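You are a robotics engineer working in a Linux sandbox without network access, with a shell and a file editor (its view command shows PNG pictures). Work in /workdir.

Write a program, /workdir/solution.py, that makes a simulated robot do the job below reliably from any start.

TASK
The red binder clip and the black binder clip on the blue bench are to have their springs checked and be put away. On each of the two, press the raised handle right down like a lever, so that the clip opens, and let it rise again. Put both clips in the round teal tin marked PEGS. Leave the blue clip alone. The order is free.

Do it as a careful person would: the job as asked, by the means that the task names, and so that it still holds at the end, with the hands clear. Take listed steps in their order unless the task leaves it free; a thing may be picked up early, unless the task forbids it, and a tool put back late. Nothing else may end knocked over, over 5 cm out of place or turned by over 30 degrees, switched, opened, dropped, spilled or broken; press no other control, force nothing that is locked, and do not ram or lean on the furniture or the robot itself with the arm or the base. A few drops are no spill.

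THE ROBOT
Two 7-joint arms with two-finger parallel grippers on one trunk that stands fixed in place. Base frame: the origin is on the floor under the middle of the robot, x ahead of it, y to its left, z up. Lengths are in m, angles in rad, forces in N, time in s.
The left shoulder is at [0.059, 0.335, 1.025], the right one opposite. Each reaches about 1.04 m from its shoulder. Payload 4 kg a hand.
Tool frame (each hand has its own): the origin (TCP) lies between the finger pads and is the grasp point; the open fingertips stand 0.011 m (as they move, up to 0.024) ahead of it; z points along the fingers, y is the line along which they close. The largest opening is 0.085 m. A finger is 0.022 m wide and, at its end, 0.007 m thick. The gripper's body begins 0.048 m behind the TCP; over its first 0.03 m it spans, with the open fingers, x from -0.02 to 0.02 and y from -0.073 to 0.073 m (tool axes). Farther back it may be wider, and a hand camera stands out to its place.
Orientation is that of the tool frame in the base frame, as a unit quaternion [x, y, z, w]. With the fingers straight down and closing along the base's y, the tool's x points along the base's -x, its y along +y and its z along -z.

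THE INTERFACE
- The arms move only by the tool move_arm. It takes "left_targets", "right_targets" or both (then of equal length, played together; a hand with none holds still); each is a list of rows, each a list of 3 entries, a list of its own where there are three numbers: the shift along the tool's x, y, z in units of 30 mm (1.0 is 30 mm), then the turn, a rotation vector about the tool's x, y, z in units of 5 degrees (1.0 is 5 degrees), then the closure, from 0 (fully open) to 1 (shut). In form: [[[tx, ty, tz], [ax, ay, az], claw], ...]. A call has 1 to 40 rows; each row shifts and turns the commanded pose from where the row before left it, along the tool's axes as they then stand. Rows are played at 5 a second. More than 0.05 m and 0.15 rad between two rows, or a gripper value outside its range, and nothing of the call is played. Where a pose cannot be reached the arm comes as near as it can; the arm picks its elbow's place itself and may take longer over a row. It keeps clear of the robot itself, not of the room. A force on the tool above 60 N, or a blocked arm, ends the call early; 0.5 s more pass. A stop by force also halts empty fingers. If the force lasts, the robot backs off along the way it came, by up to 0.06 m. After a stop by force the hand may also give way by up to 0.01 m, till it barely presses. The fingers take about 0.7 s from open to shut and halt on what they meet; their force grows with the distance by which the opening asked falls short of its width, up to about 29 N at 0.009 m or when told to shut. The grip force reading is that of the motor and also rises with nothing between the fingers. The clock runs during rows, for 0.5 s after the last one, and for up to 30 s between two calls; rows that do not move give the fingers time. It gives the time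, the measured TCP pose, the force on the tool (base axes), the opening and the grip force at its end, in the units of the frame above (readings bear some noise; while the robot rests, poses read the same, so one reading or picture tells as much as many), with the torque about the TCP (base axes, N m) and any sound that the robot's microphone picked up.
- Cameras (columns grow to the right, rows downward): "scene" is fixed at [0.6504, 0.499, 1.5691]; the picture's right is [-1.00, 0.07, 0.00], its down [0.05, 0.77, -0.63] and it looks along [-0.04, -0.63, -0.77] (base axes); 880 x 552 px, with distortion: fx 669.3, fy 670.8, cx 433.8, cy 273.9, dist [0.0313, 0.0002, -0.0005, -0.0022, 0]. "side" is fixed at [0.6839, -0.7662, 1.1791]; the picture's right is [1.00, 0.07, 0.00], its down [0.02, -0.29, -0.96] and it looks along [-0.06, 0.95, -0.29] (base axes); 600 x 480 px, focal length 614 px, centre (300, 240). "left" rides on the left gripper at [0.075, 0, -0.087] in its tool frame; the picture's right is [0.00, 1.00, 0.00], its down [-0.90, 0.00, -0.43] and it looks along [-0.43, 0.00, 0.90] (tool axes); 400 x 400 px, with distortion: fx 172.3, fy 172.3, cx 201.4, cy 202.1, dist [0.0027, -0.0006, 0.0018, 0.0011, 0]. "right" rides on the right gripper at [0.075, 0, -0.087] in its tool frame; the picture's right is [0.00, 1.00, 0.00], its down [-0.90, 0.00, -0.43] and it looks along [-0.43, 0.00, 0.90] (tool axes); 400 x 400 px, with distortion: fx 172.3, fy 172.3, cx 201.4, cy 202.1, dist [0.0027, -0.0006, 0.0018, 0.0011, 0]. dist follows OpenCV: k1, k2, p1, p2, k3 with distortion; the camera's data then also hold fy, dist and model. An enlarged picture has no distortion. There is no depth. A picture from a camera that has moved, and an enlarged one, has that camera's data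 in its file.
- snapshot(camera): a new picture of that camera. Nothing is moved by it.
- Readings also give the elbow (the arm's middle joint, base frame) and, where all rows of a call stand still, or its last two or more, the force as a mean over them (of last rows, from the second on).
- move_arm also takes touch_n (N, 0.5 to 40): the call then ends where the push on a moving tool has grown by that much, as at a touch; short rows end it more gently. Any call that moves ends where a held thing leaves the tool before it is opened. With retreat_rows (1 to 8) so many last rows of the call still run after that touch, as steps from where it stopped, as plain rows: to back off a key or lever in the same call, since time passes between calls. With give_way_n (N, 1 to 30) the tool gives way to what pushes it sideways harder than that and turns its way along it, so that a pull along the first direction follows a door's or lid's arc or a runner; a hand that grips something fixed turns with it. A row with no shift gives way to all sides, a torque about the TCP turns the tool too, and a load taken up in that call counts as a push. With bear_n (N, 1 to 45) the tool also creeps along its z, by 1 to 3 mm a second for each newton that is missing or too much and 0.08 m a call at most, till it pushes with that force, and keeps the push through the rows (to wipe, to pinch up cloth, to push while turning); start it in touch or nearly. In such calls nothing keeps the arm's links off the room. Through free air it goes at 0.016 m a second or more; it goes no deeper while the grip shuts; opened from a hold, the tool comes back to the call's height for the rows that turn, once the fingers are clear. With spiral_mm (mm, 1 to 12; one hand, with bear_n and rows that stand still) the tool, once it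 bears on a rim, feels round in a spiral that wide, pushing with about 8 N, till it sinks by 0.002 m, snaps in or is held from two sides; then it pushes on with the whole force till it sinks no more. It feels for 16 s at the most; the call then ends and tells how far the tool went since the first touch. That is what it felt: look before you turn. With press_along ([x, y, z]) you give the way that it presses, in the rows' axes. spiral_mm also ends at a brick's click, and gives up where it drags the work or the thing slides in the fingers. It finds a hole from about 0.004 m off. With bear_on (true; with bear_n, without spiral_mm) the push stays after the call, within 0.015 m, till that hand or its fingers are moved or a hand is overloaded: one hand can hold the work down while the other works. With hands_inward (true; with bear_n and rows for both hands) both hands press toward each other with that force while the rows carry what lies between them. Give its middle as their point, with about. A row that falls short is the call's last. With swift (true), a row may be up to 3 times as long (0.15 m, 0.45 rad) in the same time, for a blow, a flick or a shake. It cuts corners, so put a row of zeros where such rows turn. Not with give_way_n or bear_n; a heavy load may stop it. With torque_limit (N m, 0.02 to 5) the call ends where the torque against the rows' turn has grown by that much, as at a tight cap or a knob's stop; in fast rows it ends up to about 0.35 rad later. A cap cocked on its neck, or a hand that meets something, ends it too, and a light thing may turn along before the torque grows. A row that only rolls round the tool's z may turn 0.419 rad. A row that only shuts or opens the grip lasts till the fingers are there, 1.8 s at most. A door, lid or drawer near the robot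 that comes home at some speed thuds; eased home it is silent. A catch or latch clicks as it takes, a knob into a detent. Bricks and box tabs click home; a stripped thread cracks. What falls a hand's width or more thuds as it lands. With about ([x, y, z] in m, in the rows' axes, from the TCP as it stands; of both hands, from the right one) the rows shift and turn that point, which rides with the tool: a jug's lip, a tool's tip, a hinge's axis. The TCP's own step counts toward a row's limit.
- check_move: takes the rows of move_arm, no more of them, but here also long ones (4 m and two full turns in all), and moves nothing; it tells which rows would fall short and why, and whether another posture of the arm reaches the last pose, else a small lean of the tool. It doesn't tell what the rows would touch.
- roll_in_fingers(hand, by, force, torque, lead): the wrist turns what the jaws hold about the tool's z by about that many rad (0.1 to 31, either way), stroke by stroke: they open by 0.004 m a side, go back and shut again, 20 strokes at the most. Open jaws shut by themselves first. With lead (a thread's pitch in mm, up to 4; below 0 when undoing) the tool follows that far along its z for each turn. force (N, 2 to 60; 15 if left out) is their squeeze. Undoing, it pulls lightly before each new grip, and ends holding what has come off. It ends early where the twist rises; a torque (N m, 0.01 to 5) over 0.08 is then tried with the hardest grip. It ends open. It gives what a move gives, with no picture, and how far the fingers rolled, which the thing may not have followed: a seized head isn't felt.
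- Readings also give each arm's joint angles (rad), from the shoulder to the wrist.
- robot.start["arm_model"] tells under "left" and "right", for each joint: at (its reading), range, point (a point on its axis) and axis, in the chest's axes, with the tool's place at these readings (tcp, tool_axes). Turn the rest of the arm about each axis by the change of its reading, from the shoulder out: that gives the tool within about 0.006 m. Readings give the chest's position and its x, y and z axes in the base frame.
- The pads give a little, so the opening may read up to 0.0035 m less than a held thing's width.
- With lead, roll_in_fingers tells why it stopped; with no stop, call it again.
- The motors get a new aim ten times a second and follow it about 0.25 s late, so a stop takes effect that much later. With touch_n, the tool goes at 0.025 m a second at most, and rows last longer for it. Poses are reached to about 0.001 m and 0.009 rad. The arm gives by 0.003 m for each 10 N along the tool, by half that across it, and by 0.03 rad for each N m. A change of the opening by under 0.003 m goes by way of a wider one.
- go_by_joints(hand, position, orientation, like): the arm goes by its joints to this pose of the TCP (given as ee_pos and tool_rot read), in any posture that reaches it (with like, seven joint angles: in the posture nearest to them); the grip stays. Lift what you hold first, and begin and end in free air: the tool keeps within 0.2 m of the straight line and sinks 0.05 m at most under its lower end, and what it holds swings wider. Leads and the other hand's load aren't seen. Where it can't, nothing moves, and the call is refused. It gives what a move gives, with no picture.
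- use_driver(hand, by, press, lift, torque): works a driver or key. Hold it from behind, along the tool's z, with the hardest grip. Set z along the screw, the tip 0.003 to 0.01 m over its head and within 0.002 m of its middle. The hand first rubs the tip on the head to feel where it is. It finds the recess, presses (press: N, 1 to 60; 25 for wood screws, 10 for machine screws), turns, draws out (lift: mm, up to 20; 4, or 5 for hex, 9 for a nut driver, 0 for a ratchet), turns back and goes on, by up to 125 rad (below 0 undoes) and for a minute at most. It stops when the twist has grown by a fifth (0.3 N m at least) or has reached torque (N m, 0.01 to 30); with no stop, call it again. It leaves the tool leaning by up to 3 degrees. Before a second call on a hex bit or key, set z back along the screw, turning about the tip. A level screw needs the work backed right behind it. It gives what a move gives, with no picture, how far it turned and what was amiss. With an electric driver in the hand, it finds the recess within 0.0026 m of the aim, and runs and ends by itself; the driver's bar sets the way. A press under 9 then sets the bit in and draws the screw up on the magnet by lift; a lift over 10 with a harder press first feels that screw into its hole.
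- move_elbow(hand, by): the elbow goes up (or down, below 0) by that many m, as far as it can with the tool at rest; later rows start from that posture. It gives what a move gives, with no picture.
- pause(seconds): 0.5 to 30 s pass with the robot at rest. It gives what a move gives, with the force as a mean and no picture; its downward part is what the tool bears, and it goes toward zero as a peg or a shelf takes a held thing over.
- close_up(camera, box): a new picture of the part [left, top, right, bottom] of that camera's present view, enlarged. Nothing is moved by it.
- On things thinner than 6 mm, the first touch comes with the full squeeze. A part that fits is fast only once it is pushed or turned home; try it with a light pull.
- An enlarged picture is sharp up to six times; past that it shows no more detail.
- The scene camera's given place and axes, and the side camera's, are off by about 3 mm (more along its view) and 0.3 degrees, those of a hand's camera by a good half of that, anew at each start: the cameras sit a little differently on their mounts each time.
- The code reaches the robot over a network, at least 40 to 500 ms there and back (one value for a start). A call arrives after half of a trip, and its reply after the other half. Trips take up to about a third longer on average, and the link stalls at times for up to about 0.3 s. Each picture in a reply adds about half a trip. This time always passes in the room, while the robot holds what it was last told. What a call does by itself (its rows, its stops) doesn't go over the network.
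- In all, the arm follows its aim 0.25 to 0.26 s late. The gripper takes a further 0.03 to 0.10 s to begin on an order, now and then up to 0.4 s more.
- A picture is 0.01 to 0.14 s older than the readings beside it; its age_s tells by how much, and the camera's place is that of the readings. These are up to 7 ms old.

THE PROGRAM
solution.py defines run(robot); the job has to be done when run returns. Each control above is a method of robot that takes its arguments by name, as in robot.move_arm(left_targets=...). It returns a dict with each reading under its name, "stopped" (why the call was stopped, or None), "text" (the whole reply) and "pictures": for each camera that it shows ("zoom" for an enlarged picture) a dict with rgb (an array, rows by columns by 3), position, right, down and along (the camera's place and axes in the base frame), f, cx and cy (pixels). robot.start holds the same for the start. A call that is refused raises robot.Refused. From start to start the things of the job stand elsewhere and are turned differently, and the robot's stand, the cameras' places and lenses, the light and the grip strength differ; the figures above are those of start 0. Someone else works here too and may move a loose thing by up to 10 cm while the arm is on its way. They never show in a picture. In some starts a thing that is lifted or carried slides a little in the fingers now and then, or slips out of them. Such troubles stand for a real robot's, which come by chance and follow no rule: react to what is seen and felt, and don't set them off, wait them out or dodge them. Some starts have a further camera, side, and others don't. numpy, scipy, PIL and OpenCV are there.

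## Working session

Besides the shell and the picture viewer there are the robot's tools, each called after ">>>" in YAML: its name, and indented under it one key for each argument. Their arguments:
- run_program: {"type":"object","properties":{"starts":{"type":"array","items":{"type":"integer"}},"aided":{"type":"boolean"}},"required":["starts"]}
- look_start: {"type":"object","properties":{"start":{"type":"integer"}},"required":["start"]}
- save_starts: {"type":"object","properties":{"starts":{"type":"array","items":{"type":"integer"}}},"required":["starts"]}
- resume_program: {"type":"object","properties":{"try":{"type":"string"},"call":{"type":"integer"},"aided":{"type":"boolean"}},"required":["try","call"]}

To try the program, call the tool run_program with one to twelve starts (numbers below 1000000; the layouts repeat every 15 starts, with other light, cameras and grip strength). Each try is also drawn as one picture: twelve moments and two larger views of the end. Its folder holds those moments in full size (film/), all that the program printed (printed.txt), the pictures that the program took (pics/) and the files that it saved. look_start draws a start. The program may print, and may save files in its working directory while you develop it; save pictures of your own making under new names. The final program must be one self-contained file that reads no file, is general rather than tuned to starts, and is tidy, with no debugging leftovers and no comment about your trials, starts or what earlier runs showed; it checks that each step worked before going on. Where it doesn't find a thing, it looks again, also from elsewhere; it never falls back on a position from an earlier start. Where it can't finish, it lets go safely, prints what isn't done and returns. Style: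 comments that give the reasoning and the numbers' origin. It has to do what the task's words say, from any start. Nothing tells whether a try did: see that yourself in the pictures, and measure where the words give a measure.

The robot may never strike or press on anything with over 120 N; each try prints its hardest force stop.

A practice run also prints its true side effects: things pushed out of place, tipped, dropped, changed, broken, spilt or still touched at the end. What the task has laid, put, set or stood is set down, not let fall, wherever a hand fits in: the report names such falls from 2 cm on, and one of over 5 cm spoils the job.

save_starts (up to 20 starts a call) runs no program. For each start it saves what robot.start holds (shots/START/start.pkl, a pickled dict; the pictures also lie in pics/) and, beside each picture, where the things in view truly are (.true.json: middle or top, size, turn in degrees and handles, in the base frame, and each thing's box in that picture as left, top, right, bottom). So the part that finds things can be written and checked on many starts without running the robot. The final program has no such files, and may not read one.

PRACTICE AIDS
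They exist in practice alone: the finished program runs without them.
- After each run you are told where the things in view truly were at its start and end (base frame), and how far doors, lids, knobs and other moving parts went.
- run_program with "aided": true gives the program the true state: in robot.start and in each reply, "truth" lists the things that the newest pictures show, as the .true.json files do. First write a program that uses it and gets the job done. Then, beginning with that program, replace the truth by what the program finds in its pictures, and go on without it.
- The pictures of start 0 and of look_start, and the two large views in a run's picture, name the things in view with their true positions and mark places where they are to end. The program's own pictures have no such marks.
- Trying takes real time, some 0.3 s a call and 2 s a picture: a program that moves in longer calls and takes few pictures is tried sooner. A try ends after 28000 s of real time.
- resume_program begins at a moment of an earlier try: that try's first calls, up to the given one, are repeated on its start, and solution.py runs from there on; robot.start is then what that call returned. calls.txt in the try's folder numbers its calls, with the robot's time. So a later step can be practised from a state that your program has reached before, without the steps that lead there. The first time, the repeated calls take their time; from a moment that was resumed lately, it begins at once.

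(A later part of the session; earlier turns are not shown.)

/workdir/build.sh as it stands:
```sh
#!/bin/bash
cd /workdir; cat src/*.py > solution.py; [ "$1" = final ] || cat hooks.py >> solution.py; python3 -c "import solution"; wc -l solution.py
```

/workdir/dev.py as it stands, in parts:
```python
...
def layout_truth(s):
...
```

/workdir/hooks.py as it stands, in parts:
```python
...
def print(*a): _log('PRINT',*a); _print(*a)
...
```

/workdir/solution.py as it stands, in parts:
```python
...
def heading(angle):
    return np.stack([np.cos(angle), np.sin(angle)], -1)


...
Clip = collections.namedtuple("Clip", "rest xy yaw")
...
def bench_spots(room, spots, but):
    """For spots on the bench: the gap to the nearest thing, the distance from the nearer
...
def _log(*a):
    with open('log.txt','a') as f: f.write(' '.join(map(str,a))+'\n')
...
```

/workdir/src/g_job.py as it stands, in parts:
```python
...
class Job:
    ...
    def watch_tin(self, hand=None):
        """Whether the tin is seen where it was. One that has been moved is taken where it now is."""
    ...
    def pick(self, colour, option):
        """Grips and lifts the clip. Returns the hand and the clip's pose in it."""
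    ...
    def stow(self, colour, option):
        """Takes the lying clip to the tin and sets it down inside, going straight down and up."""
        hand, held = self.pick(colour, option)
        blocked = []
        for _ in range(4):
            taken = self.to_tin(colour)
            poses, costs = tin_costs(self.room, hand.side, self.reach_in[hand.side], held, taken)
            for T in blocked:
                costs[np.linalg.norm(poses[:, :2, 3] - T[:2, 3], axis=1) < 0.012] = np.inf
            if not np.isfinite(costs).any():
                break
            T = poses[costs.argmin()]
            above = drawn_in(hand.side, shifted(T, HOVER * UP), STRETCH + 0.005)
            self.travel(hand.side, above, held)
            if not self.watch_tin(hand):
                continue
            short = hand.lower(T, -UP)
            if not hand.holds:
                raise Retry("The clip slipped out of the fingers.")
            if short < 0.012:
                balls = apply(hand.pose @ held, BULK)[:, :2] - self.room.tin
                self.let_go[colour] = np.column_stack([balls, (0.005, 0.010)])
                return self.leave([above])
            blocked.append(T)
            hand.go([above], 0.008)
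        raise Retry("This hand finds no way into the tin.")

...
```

>>> run_program:
  starts: [108,109,110,111,112,113,114,115,116]

```text
start 108: the program ran to its end; ended at 278 s after 142 calls; force stops 0; side effects: none; picture: runs/025_start108/film.png
truly, at the start (base frame, m): red binder clip handle middle [0.758, 0.212, 0.772], turned to -0.0 degrees (shut 0.0, open 32.0); black binder clip handle middle [0.766, -0.081, 0.772], turned to -0.0 degrees (shut 0.0, open 32.0); binder clip middle [0.768, 0.21, 0.772], turned -102.0 degrees; peg tin middle [0.982, 0.103, 0.786], turned -77.0 degrees; binder clip middle [0.774, -0.088, 0.772], turned -137.0 degrees; lining roll middle [0.635, 0.537, 0.895], turned 50.0 degrees; black fabric weight middle [0.662, 0.34, 0.766], turned -85.0 degrees; ribbon roll middle [0.712, 0.278, 0.774], turned -90.0 degrees; pin tin lid middle [0.776, 0.369, 0.867], turned to -0.0 degrees (shut 0.0, open 120.0); lining roll middle [0.612, 0.603, 0.915], turned -20.0 degrees; nozzle cap middle [0.815, 0.3, 0.898], turned -112.0 degrees; glue nozzle middle [0.815, 0.3, 0.886], turned -112.0 degrees; lid middle [0.84, 0.242, 0.923], turned -115.0 degrees; pin tin middle [0.78, 0.368, 0.814], turned -105.0 degrees; spare glue bottle middle [0.815, 0.3, 0.818], turned -112.0 degrees; blue binder clip handle middle [0.644, -0.001, 0.772], turned to -0.0 degrees (shut 0.0, open 32.0)
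truly, at the end (base frame, m): red binder clip handle middle [0.967, 0.108, 0.778], turned to -0.0 degrees (shut 0.0, open 32.0); black binder clip handle middle [1.008, 0.097, 0.778], turned to -0.0 degrees (shut 0.0, open 32.0); binder clip middle [0.97, 0.107, 0.768], turned 166.0 degrees; peg tin middle [0.982, 0.103, 0.786], turned -77.0 degrees; binder clip middle [1.011, 0.096, 0.768], turned 165.0 degrees; lining roll middle [0.635, 0.537, 0.895], turned 50.0 degrees; black fabric weight middle [0.662, 0.34, 0.766], turned -85.0 degrees; pin tin lid middle [0.776, 0.369, 0.867], turned to -0.0 degrees (shut 0.0, open 120.0); ribbon roll middle [0.712, 0.278, 0.774], turned -90.0 degrees; nozzle cap middle [0.815, 0.3, 0.898], turned -112.0 degrees; lining roll middle [0.612, 0.603, 0.915], turned -20.0 degrees; glue nozzle middle [0.815, 0.3, 0.886], turned -112.0 degrees; lid middle [0.84, 0.242, 0.923], turned -115.0 degrees; pin tin middle [0.78, 0.368, 0.814], turned -105.0 degrees; spare glue bottle middle [0.815, 0.3, 0.818], turned -112.0 degrees; floral fabric piece middle [0.761, -0.423, 0.773]
truly, parts that move: red binder clip handle turns from 0 (shut) to 32 (open) degrees: -0 at the start, -0 to 32 on the way, -0 at the end; black binder clip handle turns from 0 (shut) to 32 (open) degrees: -0 at the start, -0 to 32 on the way, -0 at the end; pin tin lid turns from 0 (shut) to 120 (open) degrees: -0 at the start, -0 to -0 on the way, -0 at the end; blue binder clip handle turns from 0 (shut) to 32 (open) degrees: -0 at the start, -0 to -0 on the way, -0 at the end
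The black clip: spring checked, in the tin.
The red clip: spring checked, in the tin.

start 109: the program ran to its end; ended at 357 s after 150 calls; force stops 0; side effects: none; picture: runs/025_start109/film.png
truly, at the start (base frame, m): red binder clip handle middle [0.708, 0.0, 0.772], turned to -0.0 degrees (shut 0.0, open 32.0); black binder clip handle middle [0.668, -0.148, 0.772], turned to -0.0 degrees (shut 0.0, open 32.0); binder clip middle [0.705, 0.01, 0.772], turned 12.0 degrees; peg tin middle [0.848, -0.016, 0.786], turned 171.0 degrees; binder clip middle [0.659, -0.153, 0.772], turned 115.0 degrees; blue binder clip handle middle [0.594, -0.051, 0.772], turned to -0.0 degrees (shut 0.0, open 32.0); binder clip middle [0.604, -0.051, 0.772], turned -90.0 degrees; lid middle [0.79, 0.192, 0.923], turned -115.0 degrees; ribbon roll middle [0.662, 0.228, 0.774], turned -90.0 degrees; nozzle cap middle [0.765, 0.25, 0.898], turned -112.0 degrees; black fabric weight middle [0.612, 0.29, 0.766], turned -85.0 degrees; glue nozzle middle [0.765, 0.25, 0.886], turned -112.0 degrees; pin tin lid middle [0.726, 0.319, 0.867], turned to -0.0 degrees (shut 0.0, open 120.0); stiffener bottle middle [0.79, 0.192, 0.844], turned -115.0 degrees; spare glue bottle middle [0.765, 0.25, 0.818], turned -112.0 degrees; pin tin middle [0.73, 0.318, 0.814], turned -105.0 degrees
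truly, at the end (base frame, m): red binder clip handle middle [0.834, -0.037, 0.778], turned to -0.0 degrees (shut 0.0, open 32.0); black binder clip handle middle [0.869, -0.006, 0.778], turned to -0.0 degrees (shut 0.0, open 32.0); binder clip middle [0.837, -0.038, 0.768], turned 156.0 degrees; peg tin middle [0.848, -0.016, 0.786], turned 171.0 degrees; binder clip middle [0.867, -0.008, 0.768], turned 23.0 degrees; lining roll middle [0.585, 0.487, 0.895], turned 50.0 degrees; pin tin lid middle [0.726, 0.319, 0.867], turned to -0.0 degrees (shut 0.0, open 120.0); lining roll middle [0.562, 0.553, 0.915], turned -20.0 degrees; black fabric weight middle [0.612, 0.29, 0.766], turned -85.0 degrees; nozzle cap middle [0.765, 0.25, 0.898], turned -112.0 degrees; glue nozzle middle [0.765, 0.25, 0.886], turned -112.0 degrees; ribbon roll middle [0.662, 0.228, 0.774], turned -90.0 degrees; pin tin middle [0.73, 0.318, 0.814], turned -105.0 degrees; lid middle [0.79, 0.192, 0.923], turned -115.0 degrees; spare glue bottle middle [0.765, 0.25, 0.818], turned -112.0 degrees; stiffener bottle middle [0.79, 0.192, 0.844], turned -115.0 degrees
truly, parts that move: red binder clip handle turns from 0 (shut) to 32 (open) degrees: -0 at the start, -0 to 32 on the way, -0 at the end; black binder clip handle turns from 0 (shut) to 32 (open) degrees: -0 at the start, -0 to 32 on the way, -0 at the end; blue binder clip handle turns from 0 (shut) to 32 (open) degrees: -0 at the start, -0 to -0 on the way, -0 at the end; pin tin lid turns from 0 (shut) to 120 (open) degrees: -0 at the start, -0 to -0 on the way, -0 at the end
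The black clip: spring checked, in the tin.
The red clip: spring checked, in the tin.

start 110: the program ran to its end; ended at 289 s after 142 calls; force stops 0; side effects: none; picture: runs/025_start110/film.png
truly, at the start (base frame, m): red binder clip handle middle [0.707, 0.094, 0.772], turned to -0.0 degrees (shut 0.0, open 32.0); black binder clip handle middle [0.715, -0.032, 0.772], turned to -0.0 degrees (shut 0.0, open 32.0); binder clip middle [0.711, 0.084, 0.772], turned -162.0 degrees; peg tin middle [0.856, -0.074, 0.786], turned 149.0 degrees; binder clip middle [0.725, -0.035, 0.772], turned -106.0 degrees; blue binder clip handle middle [0.644, -0.001, 0.772], turned to -0.0 degrees (shut 0.0, open 32.0); binder clip middle [0.654, 0.0, 0.772], turned -90.0 degrees; floral fabric piece middle [0.761, -0.423, 0.773]
truly, at the end (base frame, m): red binder clip handle middle [0.83, -0.059, 0.778], turned to -0.0 degrees (shut 0.0, open 32.0); black binder clip handle middle [0.879, -0.067, 0.778], turned to -0.0 degrees (shut 0.0, open 32.0); binder clip middle [0.833, -0.061, 0.768], turned 153.0 degrees; peg tin middle [0.856, -0.074, 0.786], turned 149.0 degrees; binder clip middle [0.876, -0.068, 0.768], turned 19.0 degrees; lining roll middle [0.635, 0.537, 0.895], turned 50.0 degrees; black fabric weight middle [0.662, 0.34, 0.766], turned -85.0 degrees; pin tin lid middle [0.776, 0.369, 0.867], turned to -0.0 degrees (shut 0.0, open 120.0); ribbon roll middle [0.712, 0.278, 0.774], turned -90.0 degrees; lining roll middle [0.612, 0.603, 0.915], turned -20.0 degrees; lid middle [0.84, 0.242, 0.923], turned -115.0 degrees; pin tin middle [0.78, 0.368, 0.814], turned -105.0 degrees; floral fabric piece middle [0.761, -0.423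, 0.773]; stiffener bottle middle [0.84, 0.242, 0.844], turned -115.0 degrees; blue binder clip handle middle [0.644, -0.001, 0.772], turned to -0.0 degrees (shut 0.0, open 32.0); binder clip middle [0.654, 0.0, 0.772], turned -90.0 degrees
truly, parts that move: red binder clip handle turns from 0 (shut) to 32 (open) degrees: -0 at the start, -0 to 32 on the way, -0 at the end; black binder clip handle turns from 0 (shut) to 32 (open) degrees: -0 at the start, -0 to 32 on the way, -0 at the end; blue binder clip handle turns from 0 (shut) to 32 (open) degrees: -0 at the start, -0 to -0 on the way, -0 at the end; pin tin lid turns from 0 (shut) to 120 (open) degrees: -0 at the start, -0 to -0 on the way, -0 at the end
The black clip: spring checked, in the tin.
The red clip: spring checked, in the tin.

start 111: the program ran to its end; ended at 341 s after 154 calls; force stops 0; side effects: none; picture: runs/025_start111/film.png
truly, at the start (base frame, m): red binder clip handle middle [0.814, 0.144, 0.772], turned to -0.0 degrees (shut 0.0, open 32.0); black binder clip handle middle [0.727, -0.136, 0.772], turned to -0.0 degrees (shut 0.0, open 32.0); binder clip middle [0.804, 0.148, 0.772], turned 66.0 degrees; peg tin middle [0.827, -0.02, 0.786], turned 59.0 degrees; binder clip middle [0.737, -0.139, 0.772], turned -104.0 degrees; blue binder clip handle middle [0.644, -0.001, 0.772], turned to -0.0 degrees (shut 0.0, open 32.0); binder clip middle [0.654, -0.001, 0.772], turned -90.0 degrees; floral fabric piece middle [0.761, -0.424, 0.773]
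truly, at the end (base frame, m): red binder clip handle middle [0.81, -0.037, 0.778], turned to -0.0 degrees (shut 0.0, open 32.0); black binder clip handle middle [0.847, -0.008, 0.778], turned to -0.0 degrees (shut 0.0, open 32.0); binder clip middle [0.813, -0.038, 0.768], turned 161.0 degrees; peg tin middle [0.827, -0.02, 0.786], turned 59.0 degrees; binder clip middle [0.844, -0.009, 0.768], turned 26.0 degrees; lining roll middle [0.635, 0.537, 0.895], turned 50.0 degrees; black fabric weight middle [0.662, 0.34, 0.766], turned -85.0 degrees; pin tin lid middle [0.776, 0.369, 0.867], turned to -0.0 degrees (shut 0.0, open 120.0); ribbon roll middle [0.712, 0.278, 0.774], turned -90.0 degrees; nozzle cap middle [0.815, 0.3, 0.898], turned -112.0 degrees; lining roll middle [0.612, 0.603, 0.915], turned -20.0 degrees; glue nozzle middle [0.815, 0.3, 0.886], turned -112.0 degrees; lid middle [0.84, 0.242, 0.923], turned -115.0 degrees; pin tin middle [0.78, 0.368, 0.814], turned -105.0 degrees; spare glue bottle middle [0.815, 0.3, 0.818], turned -112.0 degrees; floral fabric piece middle [0.761, -0.424, 0.773]
truly, parts that move: red binder clip handle turns from 0 (shut) to 32 (open) degrees: -0 at the start, -0 to 32 on the way, -0 at the end; black binder clip handle turns from 0 (shut) to 32 (open) degrees: -0 at the start, -0 to 32 on the way, -0 at the end; blue binder clip handle turns from 0 (shut) to 32 (open) degrees: -0 at the start, -0 to -0 on the way, -0 at the end; pin tin lid turns from 0 (shut) to 120 (open) degrees: -0 at the start, -0 to -0 on the way, -0 at the end
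The black clip: spring checked, in the tin.
The red clip: spring checked, in the tin.

start 112: the program ran to its end; ended at 276 s after 153 calls; force stops 0; side effects: none; picture: runs/025_start112/film.png
truly, at the start (base frame, m): red binder clip handle middle [0.782, 0.24, 0.772], turned to -0.0 degrees (shut 0.0, open 32.0); black binder clip handle middle [0.671, -0.053, 0.772], turned to -0.0 degrees (shut 0.0, open 32.0); binder clip middle [0.778, 0.23, 0.772], turned 155.0 degrees; peg tin middle [0.723, 0.079, 0.786], turned 103.0 degrees; binder clip middle [0.677, -0.045, 0.772], turned -38.0 degrees; blue binder clip handle middle [0.594, 0.049, 0.772], turned to -0.0 degrees (shut 0.0, open 32.0); binder clip middle [0.604, 0.049, 0.772], turned -90.0 degrees; lid middle [0.79, 0.292, 0.923], turned -115.0 degrees; black fabric weight middle [0.612, 0.39, 0.766], turned -85.0 degrees; nozzle cap middle [0.765, 0.35, 0.898], turned -112.0 degrees; ribbon roll middle [0.662, 0.328, 0.774], turned -90.0 degrees
truly, at the end (base frame, m): red binder clip handle middle [0.694, 0.092, 0.778], turned to -0.0 degrees (shut 0.0, open 32.0); black binder clip handle middle [0.746, 0.072, 0.778], turned to -0.0 degrees (shut 0.0, open 32.0); binder clip middle [0.697, 0.091, 0.768], turned 159.0 degrees; peg tin middle [0.723, 0.079, 0.786], turned 103.0 degrees; binder clip middle [0.744, 0.073, 0.768], turned -20.0 degrees; black fabric weight middle [0.612, 0.39, 0.766], turned -85.0 degrees; nozzle cap middle [0.765, 0.35, 0.898], turned -112.0 degrees; pin tin lid middle [0.726, 0.419, 0.867], turned to -0.0 degrees (shut 0.0, open 120.0); ribbon roll middle [0.662, 0.328, 0.774], turned -90.0 degrees; lid middle [0.79, 0.292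, 0.923], turned -115.0 degrees; glue nozzle middle [0.765, 0.35, 0.886], turned -112.0 degrees; lining roll middle [0.585, 0.587, 0.895], turned 50.0 degrees; pin tin middle [0.73, 0.418, 0.814], turned -105.0 degrees; floral fabric piece middle [0.711, -0.374, 0.773]; spare glue bottle middle [0.765, 0.35, 0.818], turned -112.0 degrees; stiffener bottle middle [0.79, 0.292, 0.844], turned -115.0 degrees
truly, parts that move: red binder clip handle turns from 0 (shut) to 32 (open) degrees: -0 at the start, -0 to 32 on the way, -0 at the end; black binder clip handle turns from 0 (shut) to 32 (open) degrees: -0 at the start, -0 to 32 on the way, -0 at the end; blue binder clip handle turns from 0 (shut) to 32 (open) degrees: -0 at the start, -0 to -0 on the way, -0 at the end; pin tin lid turns from 0 (shut) to 120 (open) degrees: -0 at the start, -0 to -0 on the way, -0 at the end
The black clip: spring checked, in the tin.
The red clip: spring checked, in the tin.

start 113: the program ran to its end; ended at 312 s after 151 calls; force stops 0; side effects: none; picture: runs/025_start113/film.png
truly, at the start (base frame, m): red binder clip handle middle [0.708, 0.144, 0.772], turned to -0.0 degrees (shut 0.0, open 32.0); black binder clip handle middle [0.717, -0.117, 0.772], turned to -0.0 degrees (shut 0.0, open 32.0); binder clip middle [0.714, 0.153, 0.772], turned -35.0 degrees; peg tin middle [0.848, -0.042, 0.786], turned -101.0 degrees; binder clip middle [0.71, -0.125, 0.772], turned 137.0 degrees; ribbon roll middle [0.712, 0.278, 0.774], turned -90.0 degrees; black fabric weight middle [0.662, 0.34, 0.766], turned -85.0 degrees; lid middle [0.84, 0.242, 0.923], turned -115.0 degrees; nozzle cap middle [0.815, 0.3, 0.898], turned -112.0 degrees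; blue binder clip handle middle [0.644, -0.001, 0.772], turned to -0.0 degrees (shut 0.0, open 32.0); binder clip middle [0.654, -0.001, 0.772], turned -90.0 degrees; glue nozzle middle [0.815, 0.3, 0.886], turned -112.0 degrees; pin tin lid middle [0.776, 0.369, 0.867], turned to -0.0 degrees (shut 0.0, open 120.0); stiffener bottle middle [0.84, 0.242, 0.844], turned -115.0 degrees; lining roll middle [0.635, 0.537, 0.895], turned 50.0 degrees; spare glue bottle middle [0.815, 0.3, 0.818], turned -112.0 degrees
truly, at the end (base frame, m): red binder clip handle middle [0.822, -0.029, 0.778], turned to -0.0 degrees (shut 0.0, open 32.0); black binder clip handle middle [0.871, -0.034, 0.778], turned to -0.0 degrees (shut 0.0, open 32.0); binder clip middle [0.825, -0.03, 0.768], turned 154.0 degrees; peg tin middle [0.848, -0.042, 0.786], turned -101.0 degrees; binder clip middle [0.868, -0.035, 0.768], turned 20.0 degrees; lining roll middle [0.635, 0.537, 0.895], turned 50.0 degrees; black fabric weight middle [0.662, 0.34, 0.766], turned -85.0 degrees; pin tin lid middle [0.776, 0.369, 0.867], turned to -0.0 degrees (shut 0.0, open 120.0); ribbon roll middle [0.712, 0.278, 0.774], turned -90.0 degrees; lining roll middle [0.612, 0.603, 0.915], turned -20.0 degrees; lid middle [0.84, 0.242, 0.923], turned -115.0 degrees; pin tin middle [0.78, 0.368, 0.814], turned -105.0 degrees; spare glue bottle middle [0.815, 0.3, 0.818], turned -112.0 degrees; floral fabric piece middle [0.761, -0.424, 0.773]; stiffener bottle middle [0.84, 0.242, 0.844], turned -115.0 degrees; blue binder clip handle middle [0.644, -0.001, 0.772], turned to -0.0 degrees (shut 0.0, open 32.0)
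truly, parts that move: red binder clip handle turns from 0 (shut) to 32 (open) degrees: -0 at the start, -0 to 32 on the way, -0 at the end; black binder clip handle turns from 0 (shut) to 32 (open) degrees: -0 at the start, -0 to 32 on the way, -0 at the end; blue binder clip handle turns from 0 (shut) to 32 (open) degrees: -0 at the start, -0 to -0 on the way, -0 at the end; pin tin lid turns from 0 (shut) to 120 (open) degrees: -0 at the start, -0 to -0 on the way, -0 at the end
The black clip: spring checked, in the tin.
The red clip: spring checked, in the tin.

start 114: the program ran to its end; ended at 271 s after 154 calls; force stops 0; side effects: none; picture: runs/025_start114/film.png
truly, at the start (base frame, m): red binder clip handle middle [0.825, 0.127, 0.772], turned to -0.0 degrees (shut 0.0, open 32.0); black binder clip handle middle [0.759, -0.082, 0.772], turned to -0.0 degrees (shut 0.0, open 32.0); binder clip middle [0.835, 0.124, 0.772], turned -112.0 degrees; peg tin middle [0.871, -0.04, 0.786], turned -173.0 degrees; binder clip middle [0.75, -0.088, 0.772], turned 121.0 degrees; lid middle [0.79, 0.242, 0.923], turned -115.0 degrees; nozzle cap middle [0.765, 0.3, 0.898], turned -112.0 degrees; ribbon roll middle [0.662, 0.278, 0.774], turned -90.0 degrees; glue nozzle middle [0.765, 0.3, 0.886], turned -112.0 degrees; blue binder clip handle middle [0.594, -0.001, 0.772], turned to -0.0 degrees (shut 0.0, open 32.0); binder clip middle [0.604, -0.001, 0.772], turned -90.0 degrees; black fabric weight middle [0.612, 0.34, 0.766], turned -85.0 degrees; pin tin lid middle [0.726, 0.369, 0.867], turned to -0.0 degrees (shut 0.0, open 120.0); stiffener bottle middle [0.79, 0.242, 0.844], turned -115.0 degrees; spare glue bottle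 middle [0.765, 0.3, 0.818], turned -112.0 degrees; pin tin middle [0.73, 0.368, 0.814], turned -105.0 degrees
truly, at the end (base frame, m): red binder clip handle middle [0.843, -0.05, 0.778], turned to -0.0 degrees (shut 0.0, open 32.0); black binder clip handle middle [0.894, -0.032, 0.778], turned to -0.0 degrees (shut 0.0, open 32.0); binder clip middle [0.845, -0.049, 0.768], turned -161.0 degrees; peg tin middle [0.871, -0.04, 0.786], turned -173.0 degrees; binder clip middle [0.891, -0.033, 0.768], turned 22.0 degrees; lining roll middle [0.585, 0.537, 0.895], turned 50.0 degrees; pin tin lid middle [0.726, 0.369, 0.867], turned to -0.0 degrees (shut 0.0, open 120.0); black fabric weight middle [0.612, 0.34, 0.766], turned -85.0 degrees; nozzle cap middle [0.765, 0.3, 0.898], turned -112.0 degrees; ribbon roll middle [0.662, 0.278, 0.774], turned -90.0 degrees; glue nozzle middle [0.765, 0.3, 0.886], turned -112.0 degrees; lid middle [0.79, 0.242, 0.923], turned -115.0 degrees; pin tin middle [0.73, 0.368, 0.814], turned -105.0 degrees; lining roll middle [0.562, 0.603, 0.915], turned -20.0 degrees; spare glue bottle middle [0.765, 0.3, 0.818], turned -112.0 degrees; stiffener bottle middle [0.79, 0.242, 0.844], turned -115.0 degrees
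truly, parts that move: red binder clip handle turns from 0 (shut) to 32 (open) degrees: -0 at the start, -0 to 32 on the way, -0 at the end; black binder clip handle turns from 0 (shut) to 32 (open) degrees: -0 at the start, -0 to 32 on the way, -0 at the end; blue binder clip handle turns from 0 (shut) to 32 (open) degrees: -0 at the start, -0 to -0 on the way, -0 at the end; pin tin lid turns from 0 (shut) to 120 (open) degrees: -0 at the start, -0 to -0 on the way, -0 at the end
The black clip: spring checked, in the tin.
The red clip: spring checked, in the tin.

start 115: the program ran to its end; ended at 288 s after 145 calls; force stops 0; side effects: none; picture: runs/025_start115/film.png
truly, at the start (base frame, m): red binder clip handle middle [0.773, 0.163, 0.772], turned to -0.0 degrees (shut 0.0, open 32.0); black binder clip handle middle [0.74, -0.103, 0.772], turned to -0.0 degrees (shut 0.0, open 32.0); binder clip middle [0.779, 0.154, 0.772], turned -151.0 degrees; peg tin middle [0.916, 0.096, 0.786], turned 156.0 degrees; binder clip middle [0.733, -0.096, 0.772], turned 41.0 degrees; blue binder clip handle middle [0.644, -0.001, 0.772], turned to -0.0 degrees (shut 0.0, open 32.0); binder clip middle [0.654, -0.001, 0.772], turned -90.0 degrees; floral fabric piece middle [0.761, -0.424, 0.773]; black fabric weight middle [0.662, 0.34, 0.766], turned -85.0 degrees; ribbon roll middle [0.712, 0.278, 0.774], turned -90.0 degrees
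truly, at the end (base frame, m): red binder clip handle middle [0.889, 0.102, 0.778], turned to -0.0 degrees (shut 0.0, open 32.0); black binder clip handle middle [0.937, 0.089, 0.778], turned to -0.0 degrees (shut 0.0, open 32.0); binder clip middle [0.892, 0.102, 0.768], turned 164.0 degrees; peg tin middle [0.916, 0.096, 0.786], turned 156.0 degrees; binder clip middle [0.934, 0.09, 0.768], turned -15.0 degrees; lining roll middle [0.635, 0.537, 0.895], turned 50.0 degrees; black fabric weight middle [0.662, 0.34, 0.766], turned -85.0 degrees; pin tin lid middle [0.776, 0.369, 0.867], turned to -0.0 degrees (shut 0.0, open 120.0); ribbon roll middle [0.712, 0.278, 0.774], turned -90.0 degrees; lining roll middle [0.612, 0.603, 0.915], turned -20.0 degrees; nozzle cap middle [0.815, 0.3, 0.898], turned -112.0 degrees; glue nozzle middle [0.815, 0.3, 0.886], turned -112.0 degrees; lid middle [0.84, 0.242, 0.923], turned -115.0 degrees; pin tin middle [0.78, 0.368, 0.814], turned -105.0 degrees; spare glue bottle middle [0.815, 0.3, 0.818], turned -112.0 degrees; floral fabric piece middle [0.761, -0.424, 0.773]
truly, parts that move: red binder clip handle turns from 0 (shut) to 32 (open) degrees: -0 at the start, -0 to 32 on the way, -0 at the end; black binder clip handle turns from 0 (shut) to 32 (open) degrees: -0 at the start, -0 to 32 on the way, -0 at the end; blue binder clip handle turns from 0 (shut) to 32 (open) degrees: -0 at the start, -0 to -0 on the way, -0 at the end; pin tin lid turns from 0 (shut) to 120 (open) degrees: -0 at the start, -0 to -0 on the way, -0 at the end
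The black clip: spring checked, in the tin.
The red clip: spring checked, in the tin.

start 116: the program ran to its end; ended at 273 s after 153 calls; force stops 0; side effects: none; picture: runs/025_start116/film.png
truly, at the start (base frame, m): red binder clip handle middle [0.711, 0.25, 0.772], turned to -0.0 degrees (shut 0.0, open 32.0); black binder clip handle middle [0.734, -0.091, 0.772], turned to -0.0 degrees (shut 0.0, open 32.0); binder clip middle [0.721, 0.249, 0.772], turned -96.0 degrees; peg tin middle [0.815, 0.024, 0.786], turned -78.0 degrees; binder clip middle [0.724, -0.091, 0.772], turned 87.0 degrees; black fabric weight middle [0.662, 0.39, 0.766], turned -85.0 degrees; ribbon roll middle [0.712, 0.328, 0.774], turned -90.0 degrees; blue binder clip handle middle [0.644, 0.049, 0.772], turned to -0.0 degrees (shut 0.0, open 32.0); binder clip middle [0.654, 0.049, 0.772], turned -90.0 degrees; nozzle cap middle [0.815, 0.35, 0.898], turned -112.0 degrees; lid middle [0.84, 0.292, 0.923], turned -115.0 degrees; pin tin lid middle [0.776, 0.419, 0.867], turned to -0.0 degrees (shut 0.0, open 120.0); glue nozzle middle [0.815, 0.35, 0.886], turned -112.0 degrees; lining roll middle [0.635, 0.587, 0.895], turned 50.0 degrees; pin tin middle [0.78, 0.418, 0.814], turned -105.0 degrees; spare glue bottle middle [0.815, 0.35, 0.818], turned -112.0 degrees
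truly, at the end (base frame, m): red binder clip handle middle [0.799, 0.005, 0.778], turned to -0.0 degrees (shut 0.0, open 32.0); black binder clip handle middle [0.838, 0.036, 0.778], turned to -0.0 degrees (shut 0.0, open 32.0); binder clip middle [0.801, 0.004, 0.768], turned 156.0 degrees; peg tin middle [0.815, 0.024, 0.786], turned -78.0 degrees; binder clip middle [0.835, 0.034, 0.768], turned 30.0 degrees; black fabric weight middle [0.662, 0.39, 0.766], turned -85.0 degrees; ribbon roll middle [0.712, 0.328, 0.774], turned -90.0 degrees; pin tin lid middle [0.776, 0.419, 0.867], turned to -0.0 degrees (shut 0.0, open 120.0); lining roll middle [0.635, 0.587, 0.895], turned 50.0 degrees; nozzle cap middle [0.815, 0.35, 0.898], turned -112.0 degrees; glue nozzle middle [0.815, 0.35, 0.886], turned -112.0 degrees; lid middle [0.84, 0.292, 0.923], turned -115.0 degrees; pin tin middle [0.78, 0.418, 0.814], turned -105.0 degrees; floral fabric piece middle [0.761, -0.374, 0.773]; spare glue bottle middle [0.815, 0.35, 0.818], turned -112.0 degrees; blue binder clip handle middle [0.644, 0.049, 0.772], turned to -0.0 degrees (shut 0.0, open 32.0)
truly, parts that move: red binder clip handle turns from 0 (shut) to 32 (open) degrees: -0 at the start, -0 to 32 on the way, -0 at the end; black binder clip handle turns from 0 (shut) to 32 (open) degrees: -0 at the start, -0 to 32 on the way, -0 at the end; blue binder clip handle turns from 0 (shut) to 32 (open) degrees: -0 at the start, -0 to -0 on the way, -0 at the end; pin tin lid turns from 0 (shut) to 120 (open) degrees: -0 at the start, -0 to -0 on the way, -0 at the end
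The black clip: spring checked, in the tin.
The red clip: spring checked, in the tin.
```

```bash
cd /workdir && grep -h POSTURE runs/025_*/log.txt | cut -c1-140 | head -20; cat > st.py <<'EOF'
import sys,re,glob
import numpy as np
from dev import layout_truth
for d in sorted(glob.glob('/workdir/runs/%s_start*'%sys.argv[1])):
    try: L=open(d+'/log.txt').read()
    except: continue
    L=re.sub(r'(?:   fit_clip .*\n){4}(   clips_in_tin)',r'\1',L)
    fits=re.findall(r'fit_clip \(\) = \((\S+) (\w+)\((\S+),(\S+),\S+ (\S+) (\S+)\)',L)
    sc=[float(f[0]) for f in fits]; t=layout_truth(int(d.split('start')[1]))
    off=max(min(np.hypot(float(f[2])-t[c][0][0],float(f[3])-t[c][0][1]) for c in ('red','black','blue')) for f in fits if f[1]=='standing' and float(f[0])>0.5)
    red=[float(f[4]) for f in fits if float(f[4])>0.075]; dark=[(float(f[4]),float(f[5])) for f in fits if float(f[4])<=0.075]
    tins=re.findall(r'find_tin \(\) = \(\[\s*(\S+)\s+(\S+?)\s*\] (\S+)\)',L)
    short=[round(1000*float(x)) for x in re.findall(r'lower .* = (\S+) ',L)]
    if len(sys.argv)>2: print(d.split('/')[-1],'off %.0f tin %.0f'%(1000*off,1000*max(np.hypot(float(x[0])-t['tin'][0][0],float(x[1])-t['tin'][0][1]) for x in tins)),end='; '); continue
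    print(d.split('/')[-1],'off %.0f'%(1000*off),'fit %.2f'%min(sc),'red>=%.2f'%min(red or [9]),'dark<=%.2f'%max(x[0] for x in dark),'blue',sorted(round(x[1],2) for x in dark)[-3:],'tin %.2f'%min(float(x[2]) for x in tins),'in',[x.count('(') for x in re.findall(r'clips_in_tin \(\) = \((.*)\)',L)],'short',[s for s in short if abs(s)>2])
EOF
python3 st.py 025; python3 st.py 022;  python3 st.py '01[2-9]' x
```

```text
POSTURE #58 r [0.6658 -0.1182 0.8213 tw-93 ln40,-31] [1.314, 1.386, 1.323, 1.496, -0.668, 0.654, -1.892]
POSTURE #59 r [0.6643 -0.1174 0.8222 tw-93 ln40,-32] [1.316, 1.389, 1.33, 1.491, -0.667, 0.668, -1.902]
POSTURE #60 r [0.6649 -0.1171 0.7933 tw-93 ln40,-31] [1.316, 1.442, 1.309, 1.497, -0.716, 0.627, -1.906]
POSTURE #61 r [0.6650 -0.1169 0.7937 tw-93 ln40,-31] [1.316, 1.442, 1.309, 1.497, -0.716, 0.627, -1.906]
POSTURE #62 r [0.6642 -0.1473 0.8477 tw-93 ln40,-31] [1.306, 1.318, 1.328, 1.583, -0.679, 0.592, -1.799]
POSTURE #63 r [0.6642 -0.1475 0.8478 tw-93 ln40,-31] [1.306, 1.318, 1.328, 1.583, -0.679, 0.592, -1.799]
025_start108 off 3 fit 0.64 red>=0.44 dark<=-0.09 blue [0.05, 0.05, 0.18] tin 0.54 in [1, 2] short []
025_start109 off 3 fit 0.69 red>=0.46 dark<=-0.12 blue [0.07, 0.07, 0.19] tin 0.56 in [1, 2] short []
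025_start110 off 4 fit 0.66 red>=0.44 dark<=-0.12 blue [0.06, 0.07, 0.21] tin 0.47 in [1, 2] short []
025_start111 off 2 fit 0.57 red>=0.44 dark<=-0.18 blue [0.06, 0.06, 0.21] tin 0.51 in [1, 2] short []
025_start112 off 2 fit 0.26 red>=0.39 dark<=-0.01 blue [0.06, 0.06, 0.2] tin 0.50 in [1, 2] short []
025_start113 off 4 fit 0.57 red>=0.46 dark<=-0.08 blue [0.06, 0.06, 0.2] tin 0.52 in [1, 2] short []
025_start114 off 3 fit 0.57 red>=0.15 dark<=-0.07 blue [0.05, 0.05, 0.17] tin 0.60 in [1, 2] short []
025_start115 off 3 fit 0.68 red>=0.37 dark<=-0.12 blue [0.06, 0.06, 0.19] tin 0.53 in [1, 2] short []
025_start116 off 3 fit 0.63 red>=0.45 dark<=-0.11 blue [0.06, 0.07, 0.21] tin 0.54 in [1, 2] short []
022_start100 off 3 fit 0.62 red>=0.48 dark<=-0.09 blue [0.07, 0.07, 0.17] tin 0.57 in [1, 2] short []
022_start101 off 3 fit 0.59 red>=0.49 dark<=-0.06 blue [0.22, 0.22, 0.26] tin 0.46 in [1] short [32]
022_start102 off 2 fit 0.66 red>=0.45 dark<=-0.11 blue [0.06, 0.07, 0.2] tin 0.31 in [1, 2] short []
022_start103 off 3 fit 0.60 red>=0.44 dark<=-0.17 blue [0.07, 0.07, 0.18] tin 0.50 in [1, 2] short []
022_start104 off 3 fit 0.64 red>=0.43 dark<=-0.06 blue [0.05, 0.05, 0.18] tin 0.55 in [1, 2] short []
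022_start105 off 2 fit 0.67 red>=0.43 dark<=-0.13 blue [0.06, 0.06, 0.2] tin 0.57 in [1, 2] short []
022_start106 off 3 fit 0.63 red>=0.42 dark<=-0.11 blue [0.04, 0.05, 0.18] tin 0.49 in [1, 2] short []
022_start107 off 3 fit 0.69 red>=0.41 dark<=-0.08 blue [0.06, 0.08, 0.19] tin 0.52 in [1, 2] short []Traceback (most recent call last):
  File "/workdir/st.py", line 10, in <module>
    off=max(min(np.hypot(float(f[2])-t[c][0][0],float(f[3])-t[c][0][1]) for c in ('red','black','blue')) for f in fits if f[1]=='standing' and float(f[0])>0.5)
ValueError: max() iterable argument is empty
```

```bash
cd /workdir && python3 - <<'EOF'
def sub(f,a,b):
    s=open(f).read(); assert s.count(a)==1,(f,a,s.count(a)); open(f,'w').write(s.replace(a,b))
sub('src/g_job.py','''        hand, held = self.pick(colour, option)
        blocked = []
''','''        hand, held = self.pick(colour, option)
        self.watch_tin()
        blocked = []
''')
EOF
cat > faults2.py <<'EOF'


# ---- development faults: the program's belief is shifted, as if the thing had been moved
_rng=np.random.default_rng()
_step=Job.step
def _step2(s,colour):
    todo=_PLAN[colour]; c=s.room.clips[colour]
    stage='lay' if c.rest=='standing' else 'stow' if colour in s.checked else 'press'
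    if todo and todo[0][0]==stage:
        d=todo.pop(0)[1]
        for _ in range(50):
            xy=c.xy+d*heading(_rng.uniform(0,7))
            if bench_spots(s.room,np.append(xy,s.room.level)[None],colour)[2][0]<1.5: break
        s.room.clips[colour]=Clip(c.rest,xy,c.yaw+_rng.normal(0,0.3)); _log('FAULT move',stage,d)
    return _step(s,colour)
Job.step=_step2
_totin=Job.to_tin
def _totin2(s,colour):
    todo=_PLAN[colour]
    if s.load and todo and todo[0][0]=='tin':
        s.room.tin=s.room.tin+todo.pop(0)[1]*heading(_rng.uniform(0.8,5.4)); s.reach_in=None; _log('FAULT tin',s.room.tin)
    return _totin(s,colour)
Job.to_tin=_totin2
_PLAN={'black':[('lay',0.08),('press',0.02),('tin',0.08)],'red':[('lay',0.03),('stow',0.05),('tin',0.03)]}
EOF
./build.sh && cat faults2.py >> solution.py && python3 -c "import solution"
```

```text
1457 solution.py
```

>>> run_program:
  starts: [60,64,70]
  aided: true

```text
start 60: the program ran to its end; ended at 514 s after 266 calls; force stops 0; side effects: none; picture: runs/026_start60/film.png
truly, at the start (base frame, m): red binder clip handle middle [0.74, 0.174, 0.772], turned to -0.0 degrees (shut 0.0, open 32.0); black binder clip handle middle [0.65, -0.09, 0.772], turned to -0.0 degrees (shut 0.0, open 32.0); binder clip middle [0.735, 0.164, 0.772], turned 149.0 degrees; peg tin middle [0.841, -0.037, 0.786], turned 158.0 degrees; binder clip middle [0.657, -0.098, 0.772], turned -141.0 degrees; blue binder clip handle middle [0.594, -0.001, 0.772], turned to -0.0 degrees (shut 0.0, open 32.0); binder clip middle [0.604, -0.001, 0.772], turned -90.0 degrees; lid middle [0.79, 0.242, 0.923], turned -115.0 degrees; ribbon roll middle [0.662, 0.278, 0.774], turned -90.0 degrees; black fabric weight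 middle [0.612, 0.34, 0.766], turned -85.0 degrees; nozzle cap middle [0.765, 0.3, 0.898], turned -112.0 degrees; glue nozzle middle [0.765, 0.3, 0.886], turned -112.0 degrees; pin tin lid middle [0.726, 0.369, 0.867], turned to -0.0 degrees (shut 0.0, open 120.0); lining roll middle [0.585, 0.537, 0.895], turned 50.0 degrees
truly, at the end (base frame, m): red binder clip handle middle [0.817, -0.025, 0.778], turned to -0.0 degrees (shut 0.0, open 32.0); black binder clip handle middle [0.87, -0.025, 0.778], turned to -0.0 degrees (shut 0.0, open 32.0); binder clip middle [0.82, -0.026, 0.768], turned 155.0 degrees; peg tin middle [0.841, -0.037, 0.786], turned 158.0 degrees; binder clip middle [0.873, -0.024, 0.768], turned -161.0 degrees; lining roll middle [0.585, 0.537, 0.895], turned 50.0 degrees; pin tin lid middle [0.726, 0.369, 0.867], turned to -0.0 degrees (shut 0.0, open 120.0); black fabric weight middle [0.612, 0.34, 0.766], turned -85.0 degrees; nozzle cap middle [0.765, 0.3, 0.898], turned -112.0 degrees; ribbon roll middle [0.662, 0.278, 0.774], turned -90.0 degrees; glue nozzle middle [0.765, 0.3, 0.886], turned -112.0 degrees; lid middle [0.79, 0.242, 0.923], turned -115.0 degrees; pin tin middle [0.73, 0.368, 0.814], turned -105.0 degrees; lining roll middle [0.562, 0.603, 0.915], turned -20.0 degrees; spare glue bottle middle [0.765, 0.3, 0.818], turned -112.0 degrees; stiffener bottle middle [0.79, 0.242, 0.844], turned -115.0 degrees
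truly, parts that move: red binder clip handle turns from 0 (shut) to 32 (open) degrees: -0 at the start, -0 to 32 on the way, -0 at the end; black binder clip handle turns from 0 (shut) to 32 (open) degrees: -0 at the start, -0 to 32 on the way, -0 at the end; blue binder clip handle turns from 0 (shut) to 32 (open) degrees: -0 at the start, -0 to -0 on the way, -0 at the end; pin tin lid turns from 0 (shut) to 120 (open) degrees: -0 at the start, -0 to -0 on the way, -0 at the end
The black clip is not where it was.
The red clip is not where it was.
The black clip: spring checked, in the tin.
The red clip: spring checked, in the tin.

start 64: the program ran to its end; ended at 589 s after 264 calls; force stops 0; side effects: none; picture: runs/026_start64/film.png
truly, at the start (base frame, m): red binder clip handle middle [0.708, 0.0, 0.772], turned to -0.0 degrees (shut 0.0, open 32.0); black binder clip handle middle [0.668, -0.148, 0.772], turned to -0.0 degrees (shut 0.0, open 32.0); binder clip middle [0.705, 0.01, 0.772], turned 12.0 degrees; peg tin middle [0.848, -0.016, 0.786], turned 171.0 degrees; binder clip middle [0.659, -0.153, 0.772], turned 115.0 degrees; blue binder clip handle middle [0.594, -0.051, 0.772], turned to -0.0 degrees (shut 0.0, open 32.0); binder clip middle [0.604, -0.051, 0.772], turned -90.0 degrees; lid middle [0.79, 0.192, 0.923], turned -115.0 degrees; ribbon roll middle [0.662, 0.228, 0.774], turned -90.0 degrees; nozzle cap middle [0.765, 0.25, 0.898], turned -112.0 degrees; black fabric weight middle [0.612, 0.29, 0.766], turned -85.0 degrees; glue nozzle middle [0.765, 0.25, 0.886], turned -112.0 degrees; pin tin lid middle [0.726, 0.319, 0.867], turned to -0.0 degrees (shut 0.0, open 120.0); stiffener bottle middle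 [0.79, 0.192, 0.844], turned -115.0 degrees; spare glue bottle middle [0.765, 0.25, 0.818], turned -112.0 degrees; pin tin middle [0.73, 0.318, 0.814], turned -105.0 degrees
truly, at the end (base frame, m): red binder clip handle middle [0.817, -0.003, 0.778], turned to -0.0 degrees (shut 0.0, open 32.0); black binder clip handle middle [0.869, -0.008, 0.778], turned to -0.0 degrees (shut 0.0, open 32.0); binder clip middle [0.82, -0.004, 0.768], turned 155.0 degrees; peg tin middle [0.847, -0.016, 0.786], turned 171.0 degrees; binder clip middle [0.866, -0.01, 0.768], turned 23.0 degrees; lining roll middle [0.585, 0.487, 0.895], turned 50.0 degrees; pin tin lid middle [0.726, 0.319, 0.867], turned to -0.0 degrees (shut 0.0, open 120.0); lining roll middle [0.562, 0.553, 0.915], turned -20.0 degrees; black fabric weight middle [0.612, 0.29, 0.766], turned -85.0 degrees; nozzle cap middle [0.765, 0.25, 0.898], turned -112.0 degrees; glue nozzle middle [0.765, 0.25, 0.886], turned -112.0 degrees; ribbon roll middle [0.662, 0.228, 0.774], turned -90.0 degrees; pin tin middle [0.73, 0.318, 0.814], turned -105.0 degrees; lid middle [0.79, 0.192, 0.923], turned -115.0 degrees; spare glue bottle middle [0.765, 0.25, 0.818], turned -112.0 degrees; stiffener bottle middle [0.79, 0.192, 0.844], turned -115.0 degrees
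truly, parts that move: red binder clip handle turns from 0 (shut) to 32 (open) degrees: -0 at the start, -0 to 32 on the way, -0 at the end; black binder clip handle turns from 0 (shut) to 32 (open) degrees: -0 at the start, -0 to 32 on the way, -0 at the end; blue binder clip handle turns from 0 (shut) to 32 (open) degrees: -0 at the start, -0 to -0 on the way, -0 at the end; pin tin lid turns from 0 (shut) to 120 (open) degrees: -0 at the start, -0 to -0 on the way, -0 at the end
The black clip is not where it was.
The red clip is not where it was.
The black clip: spring checked, in the tin.
The red clip: spring checked, in the tin.

start 70: the program ran to its end; ended at 546 s after 260 calls; force stops 0; side effects: none; picture: runs/026_start70/film.png
truly, at the start (base frame, m): red binder clip handle middle [0.773, 0.163, 0.772], turned to -0.0 degrees (shut 0.0, open 32.0); black binder clip handle middle [0.74, -0.103, 0.772], turned to -0.0 degrees (shut 0.0, open 32.0); binder clip middle [0.779, 0.154, 0.772], turned -151.0 degrees; peg tin middle [0.916, 0.096, 0.786], turned 156.0 degrees; binder clip middle [0.733, -0.096, 0.772], turned 41.0 degrees; black fabric weight middle [0.662, 0.34, 0.766], turned -85.0 degrees; lining roll middle [0.635, 0.537, 0.895], turned 50.0 degrees; ribbon roll middle [0.712, 0.278, 0.774], turned -90.0 degrees; pin tin lid middle [0.776, 0.369, 0.867], turned to -0.0 degrees (shut 0.0, open 120.0); blue binder clip handle middle [0.644, -0.001, 0.772], turned to -0.0 degrees (shut 0.0, open 32.0); nozzle cap middle [0.815, 0.3, 0.898], turned -112.0 degrees; binder clip middle [0.654, -0.001, 0.772], turned -90.0 degrees; glue nozzle middle [0.815, 0.3, 0.886], turned -112.0 degrees; lid middle [0.84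, 0.242, 0.923], turned -115.0 degrees; lining roll middle [0.612, 0.603, 0.915], turned -20.0 degrees; pin tin middle [0.78, 0.368, 0.814], turned -105.0 degrees
truly, at the end (base frame, m): red binder clip handle middle [0.886, 0.102, 0.778], turned to -0.0 degrees (shut 0.0, open 32.0); black binder clip handle middle [0.938, 0.087, 0.778], turned to -0.0 degrees (shut 0.0, open 32.0); binder clip middle [0.889, 0.102, 0.768], turned 165.0 degrees; peg tin middle [0.916, 0.096, 0.786], turned 156.0 degrees; binder clip middle [0.936, 0.088, 0.768], turned -15.0 degrees; lining roll middle [0.635, 0.537, 0.895], turned 50.0 degrees; black fabric weight middle [0.662, 0.34, 0.766], turned -85.0 degrees; pin tin lid middle [0.776, 0.369, 0.867], turned to -0.0 degrees (shut 0.0, open 120.0); ribbon roll middle [0.712, 0.278, 0.774], turned -90.0 degrees; lining roll middle [0.612, 0.603, 0.915], turned -20.0 degrees; nozzle cap middle [0.815, 0.3, 0.898], turned -112.0 degrees; glue nozzle middle [0.815, 0.3, 0.886], turned -112.0 degrees; pin tin middle [0.78, 0.368, 0.814], turned -105.0 degrees; lid middle [0.84, 0.242, 0.923], turned -115.0 degrees; spare glue bottle middle [0.815, 0.3, 0.818], turned -112.0 degrees; floral fabric piece middle [0.761, -0.424, 0.773]
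truly, parts that move: red binder clip handle turns from 0 (shut) to 32 (open) degrees: -0 at the start, -0 to 32 on the way, -0 at the end; black binder clip handle turns from 0 (shut) to 32 (open) degrees: -0 at the start, -0 to 32 on the way, -0 at the end; pin tin lid turns from 0 (shut) to 120 (open) degrees: -0 at the start, -0 to -0 on the way, -0 at the end; blue binder clip handle turns from 0 (shut) to 32 (open) degrees: -0 at the start, -0 to -0 on the way, -0 at the end
The black clip is not where it was.
The red clip is not where it was.
The black clip: spring checked, in the tin.
The red clip: spring checked, in the tin.
```

```bash
cd /workdir && cat t_rand.py; python3 - <<'EOF'
from dev import *
for k in range(15):
    t=layout_truth(k); b=t['blue'][0]-[0.6008,-0.0576]
    print(k,'off',np.round(b,2),*[ '%s %s'%(c,np.round(t[c][0]-b,3)) for c in ('red','black','tin')])
EOF
```

```text
from t_plan import *
import sys
rng=np.random.default_rng(int(sys.argv[1])); rest=sys.argv[2]; N=int(sys.argv[3]); bad=0
for n in range(N):
    k=n%15; r=room_of(k)
    for c in ('black','red'): del r.clips[c]
    for c in ('black','red'):
        while True:
            xy=rng.uniform((0.62,-0.22),(0.93,0.25))
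            if r.gaps(np.append(xy,r.level+0.005)[None])[0]>0.035 and np.linalg.norm(xy-r.tin)>0.095: break
        r.clips[c]=Clip(rest,xy,rng.uniform(-np.pi,np.pi))
    cl=dict(r.clips); out=sim(r,rng)
    if any('NO' in o for o in out): bad+=1; print(k,np.round(r.tin,2),[(c,np.round(cl[c].xy,2).tolist(),round(cl[c].yaw/DEG)) for c in ('black','red')],[o for o in out if 'NO' in o],flush=True)
print('bad',bad,'of',N)
0 off [0.   0.05] red [0.73  0.121] black [ 0.65 -0.15] tin [ 0.841 -0.087]
1 off [0. 0.] red [0.645 0.132] black [ 0.669 -0.193] tin [0.914 0.055]
2 off [0.   0.05] red [0.839 0.071] black [ 0.779 -0.117] tin [ 0.652 -0.159]
3 off [0.05 0.05] red [0.713 0.154] black [ 0.717 -0.141] tin [0.932 0.053]
4 off [0. 0.] red [0.712 0.008] black [ 0.659 -0.146] tin [ 0.848 -0.016]
5 off [0.05 0.05] red [0.654 0.035] black [ 0.67 -0.09] tin [ 0.806 -0.124]
6 off [0.05 0.05] red [0.76  0.103] black [ 0.682 -0.194] tin [ 0.777 -0.07 ]
7 off [0.  0.1] red [0.773 0.136] black [ 0.68  -0.152] tin [ 0.723 -0.021]
8 off [0.05 0.05] red [0.668 0.097] black [ 0.657 -0.168] tin [ 0.798 -0.092]
9 off [0.   0.05] red [0.83  0.069] black [ 0.749 -0.131] tin [ 0.871 -0.09 ]
10 off [0.05 0.05] red [0.722 0.104] black [ 0.69  -0.144] tin [0.866 0.046]
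11 off [0.05 0.1 ] red [0.667 0.142] black [ 0.678 -0.185] tin [ 0.765 -0.077]
12 off [0.1 0. ] red [0.791 0.063] black [ 0.796 -0.151] tin [ 0.851 -0.045]
13 off [0. 0.] red [ 0.687 -0.018] black [ 0.699 -0.2  ] tin [ 0.85  -0.138]
14 off [0.1 0. ] red [0.661 0.005] black [ 0.662 -0.107] tin [ 0.854 -0.029]
```

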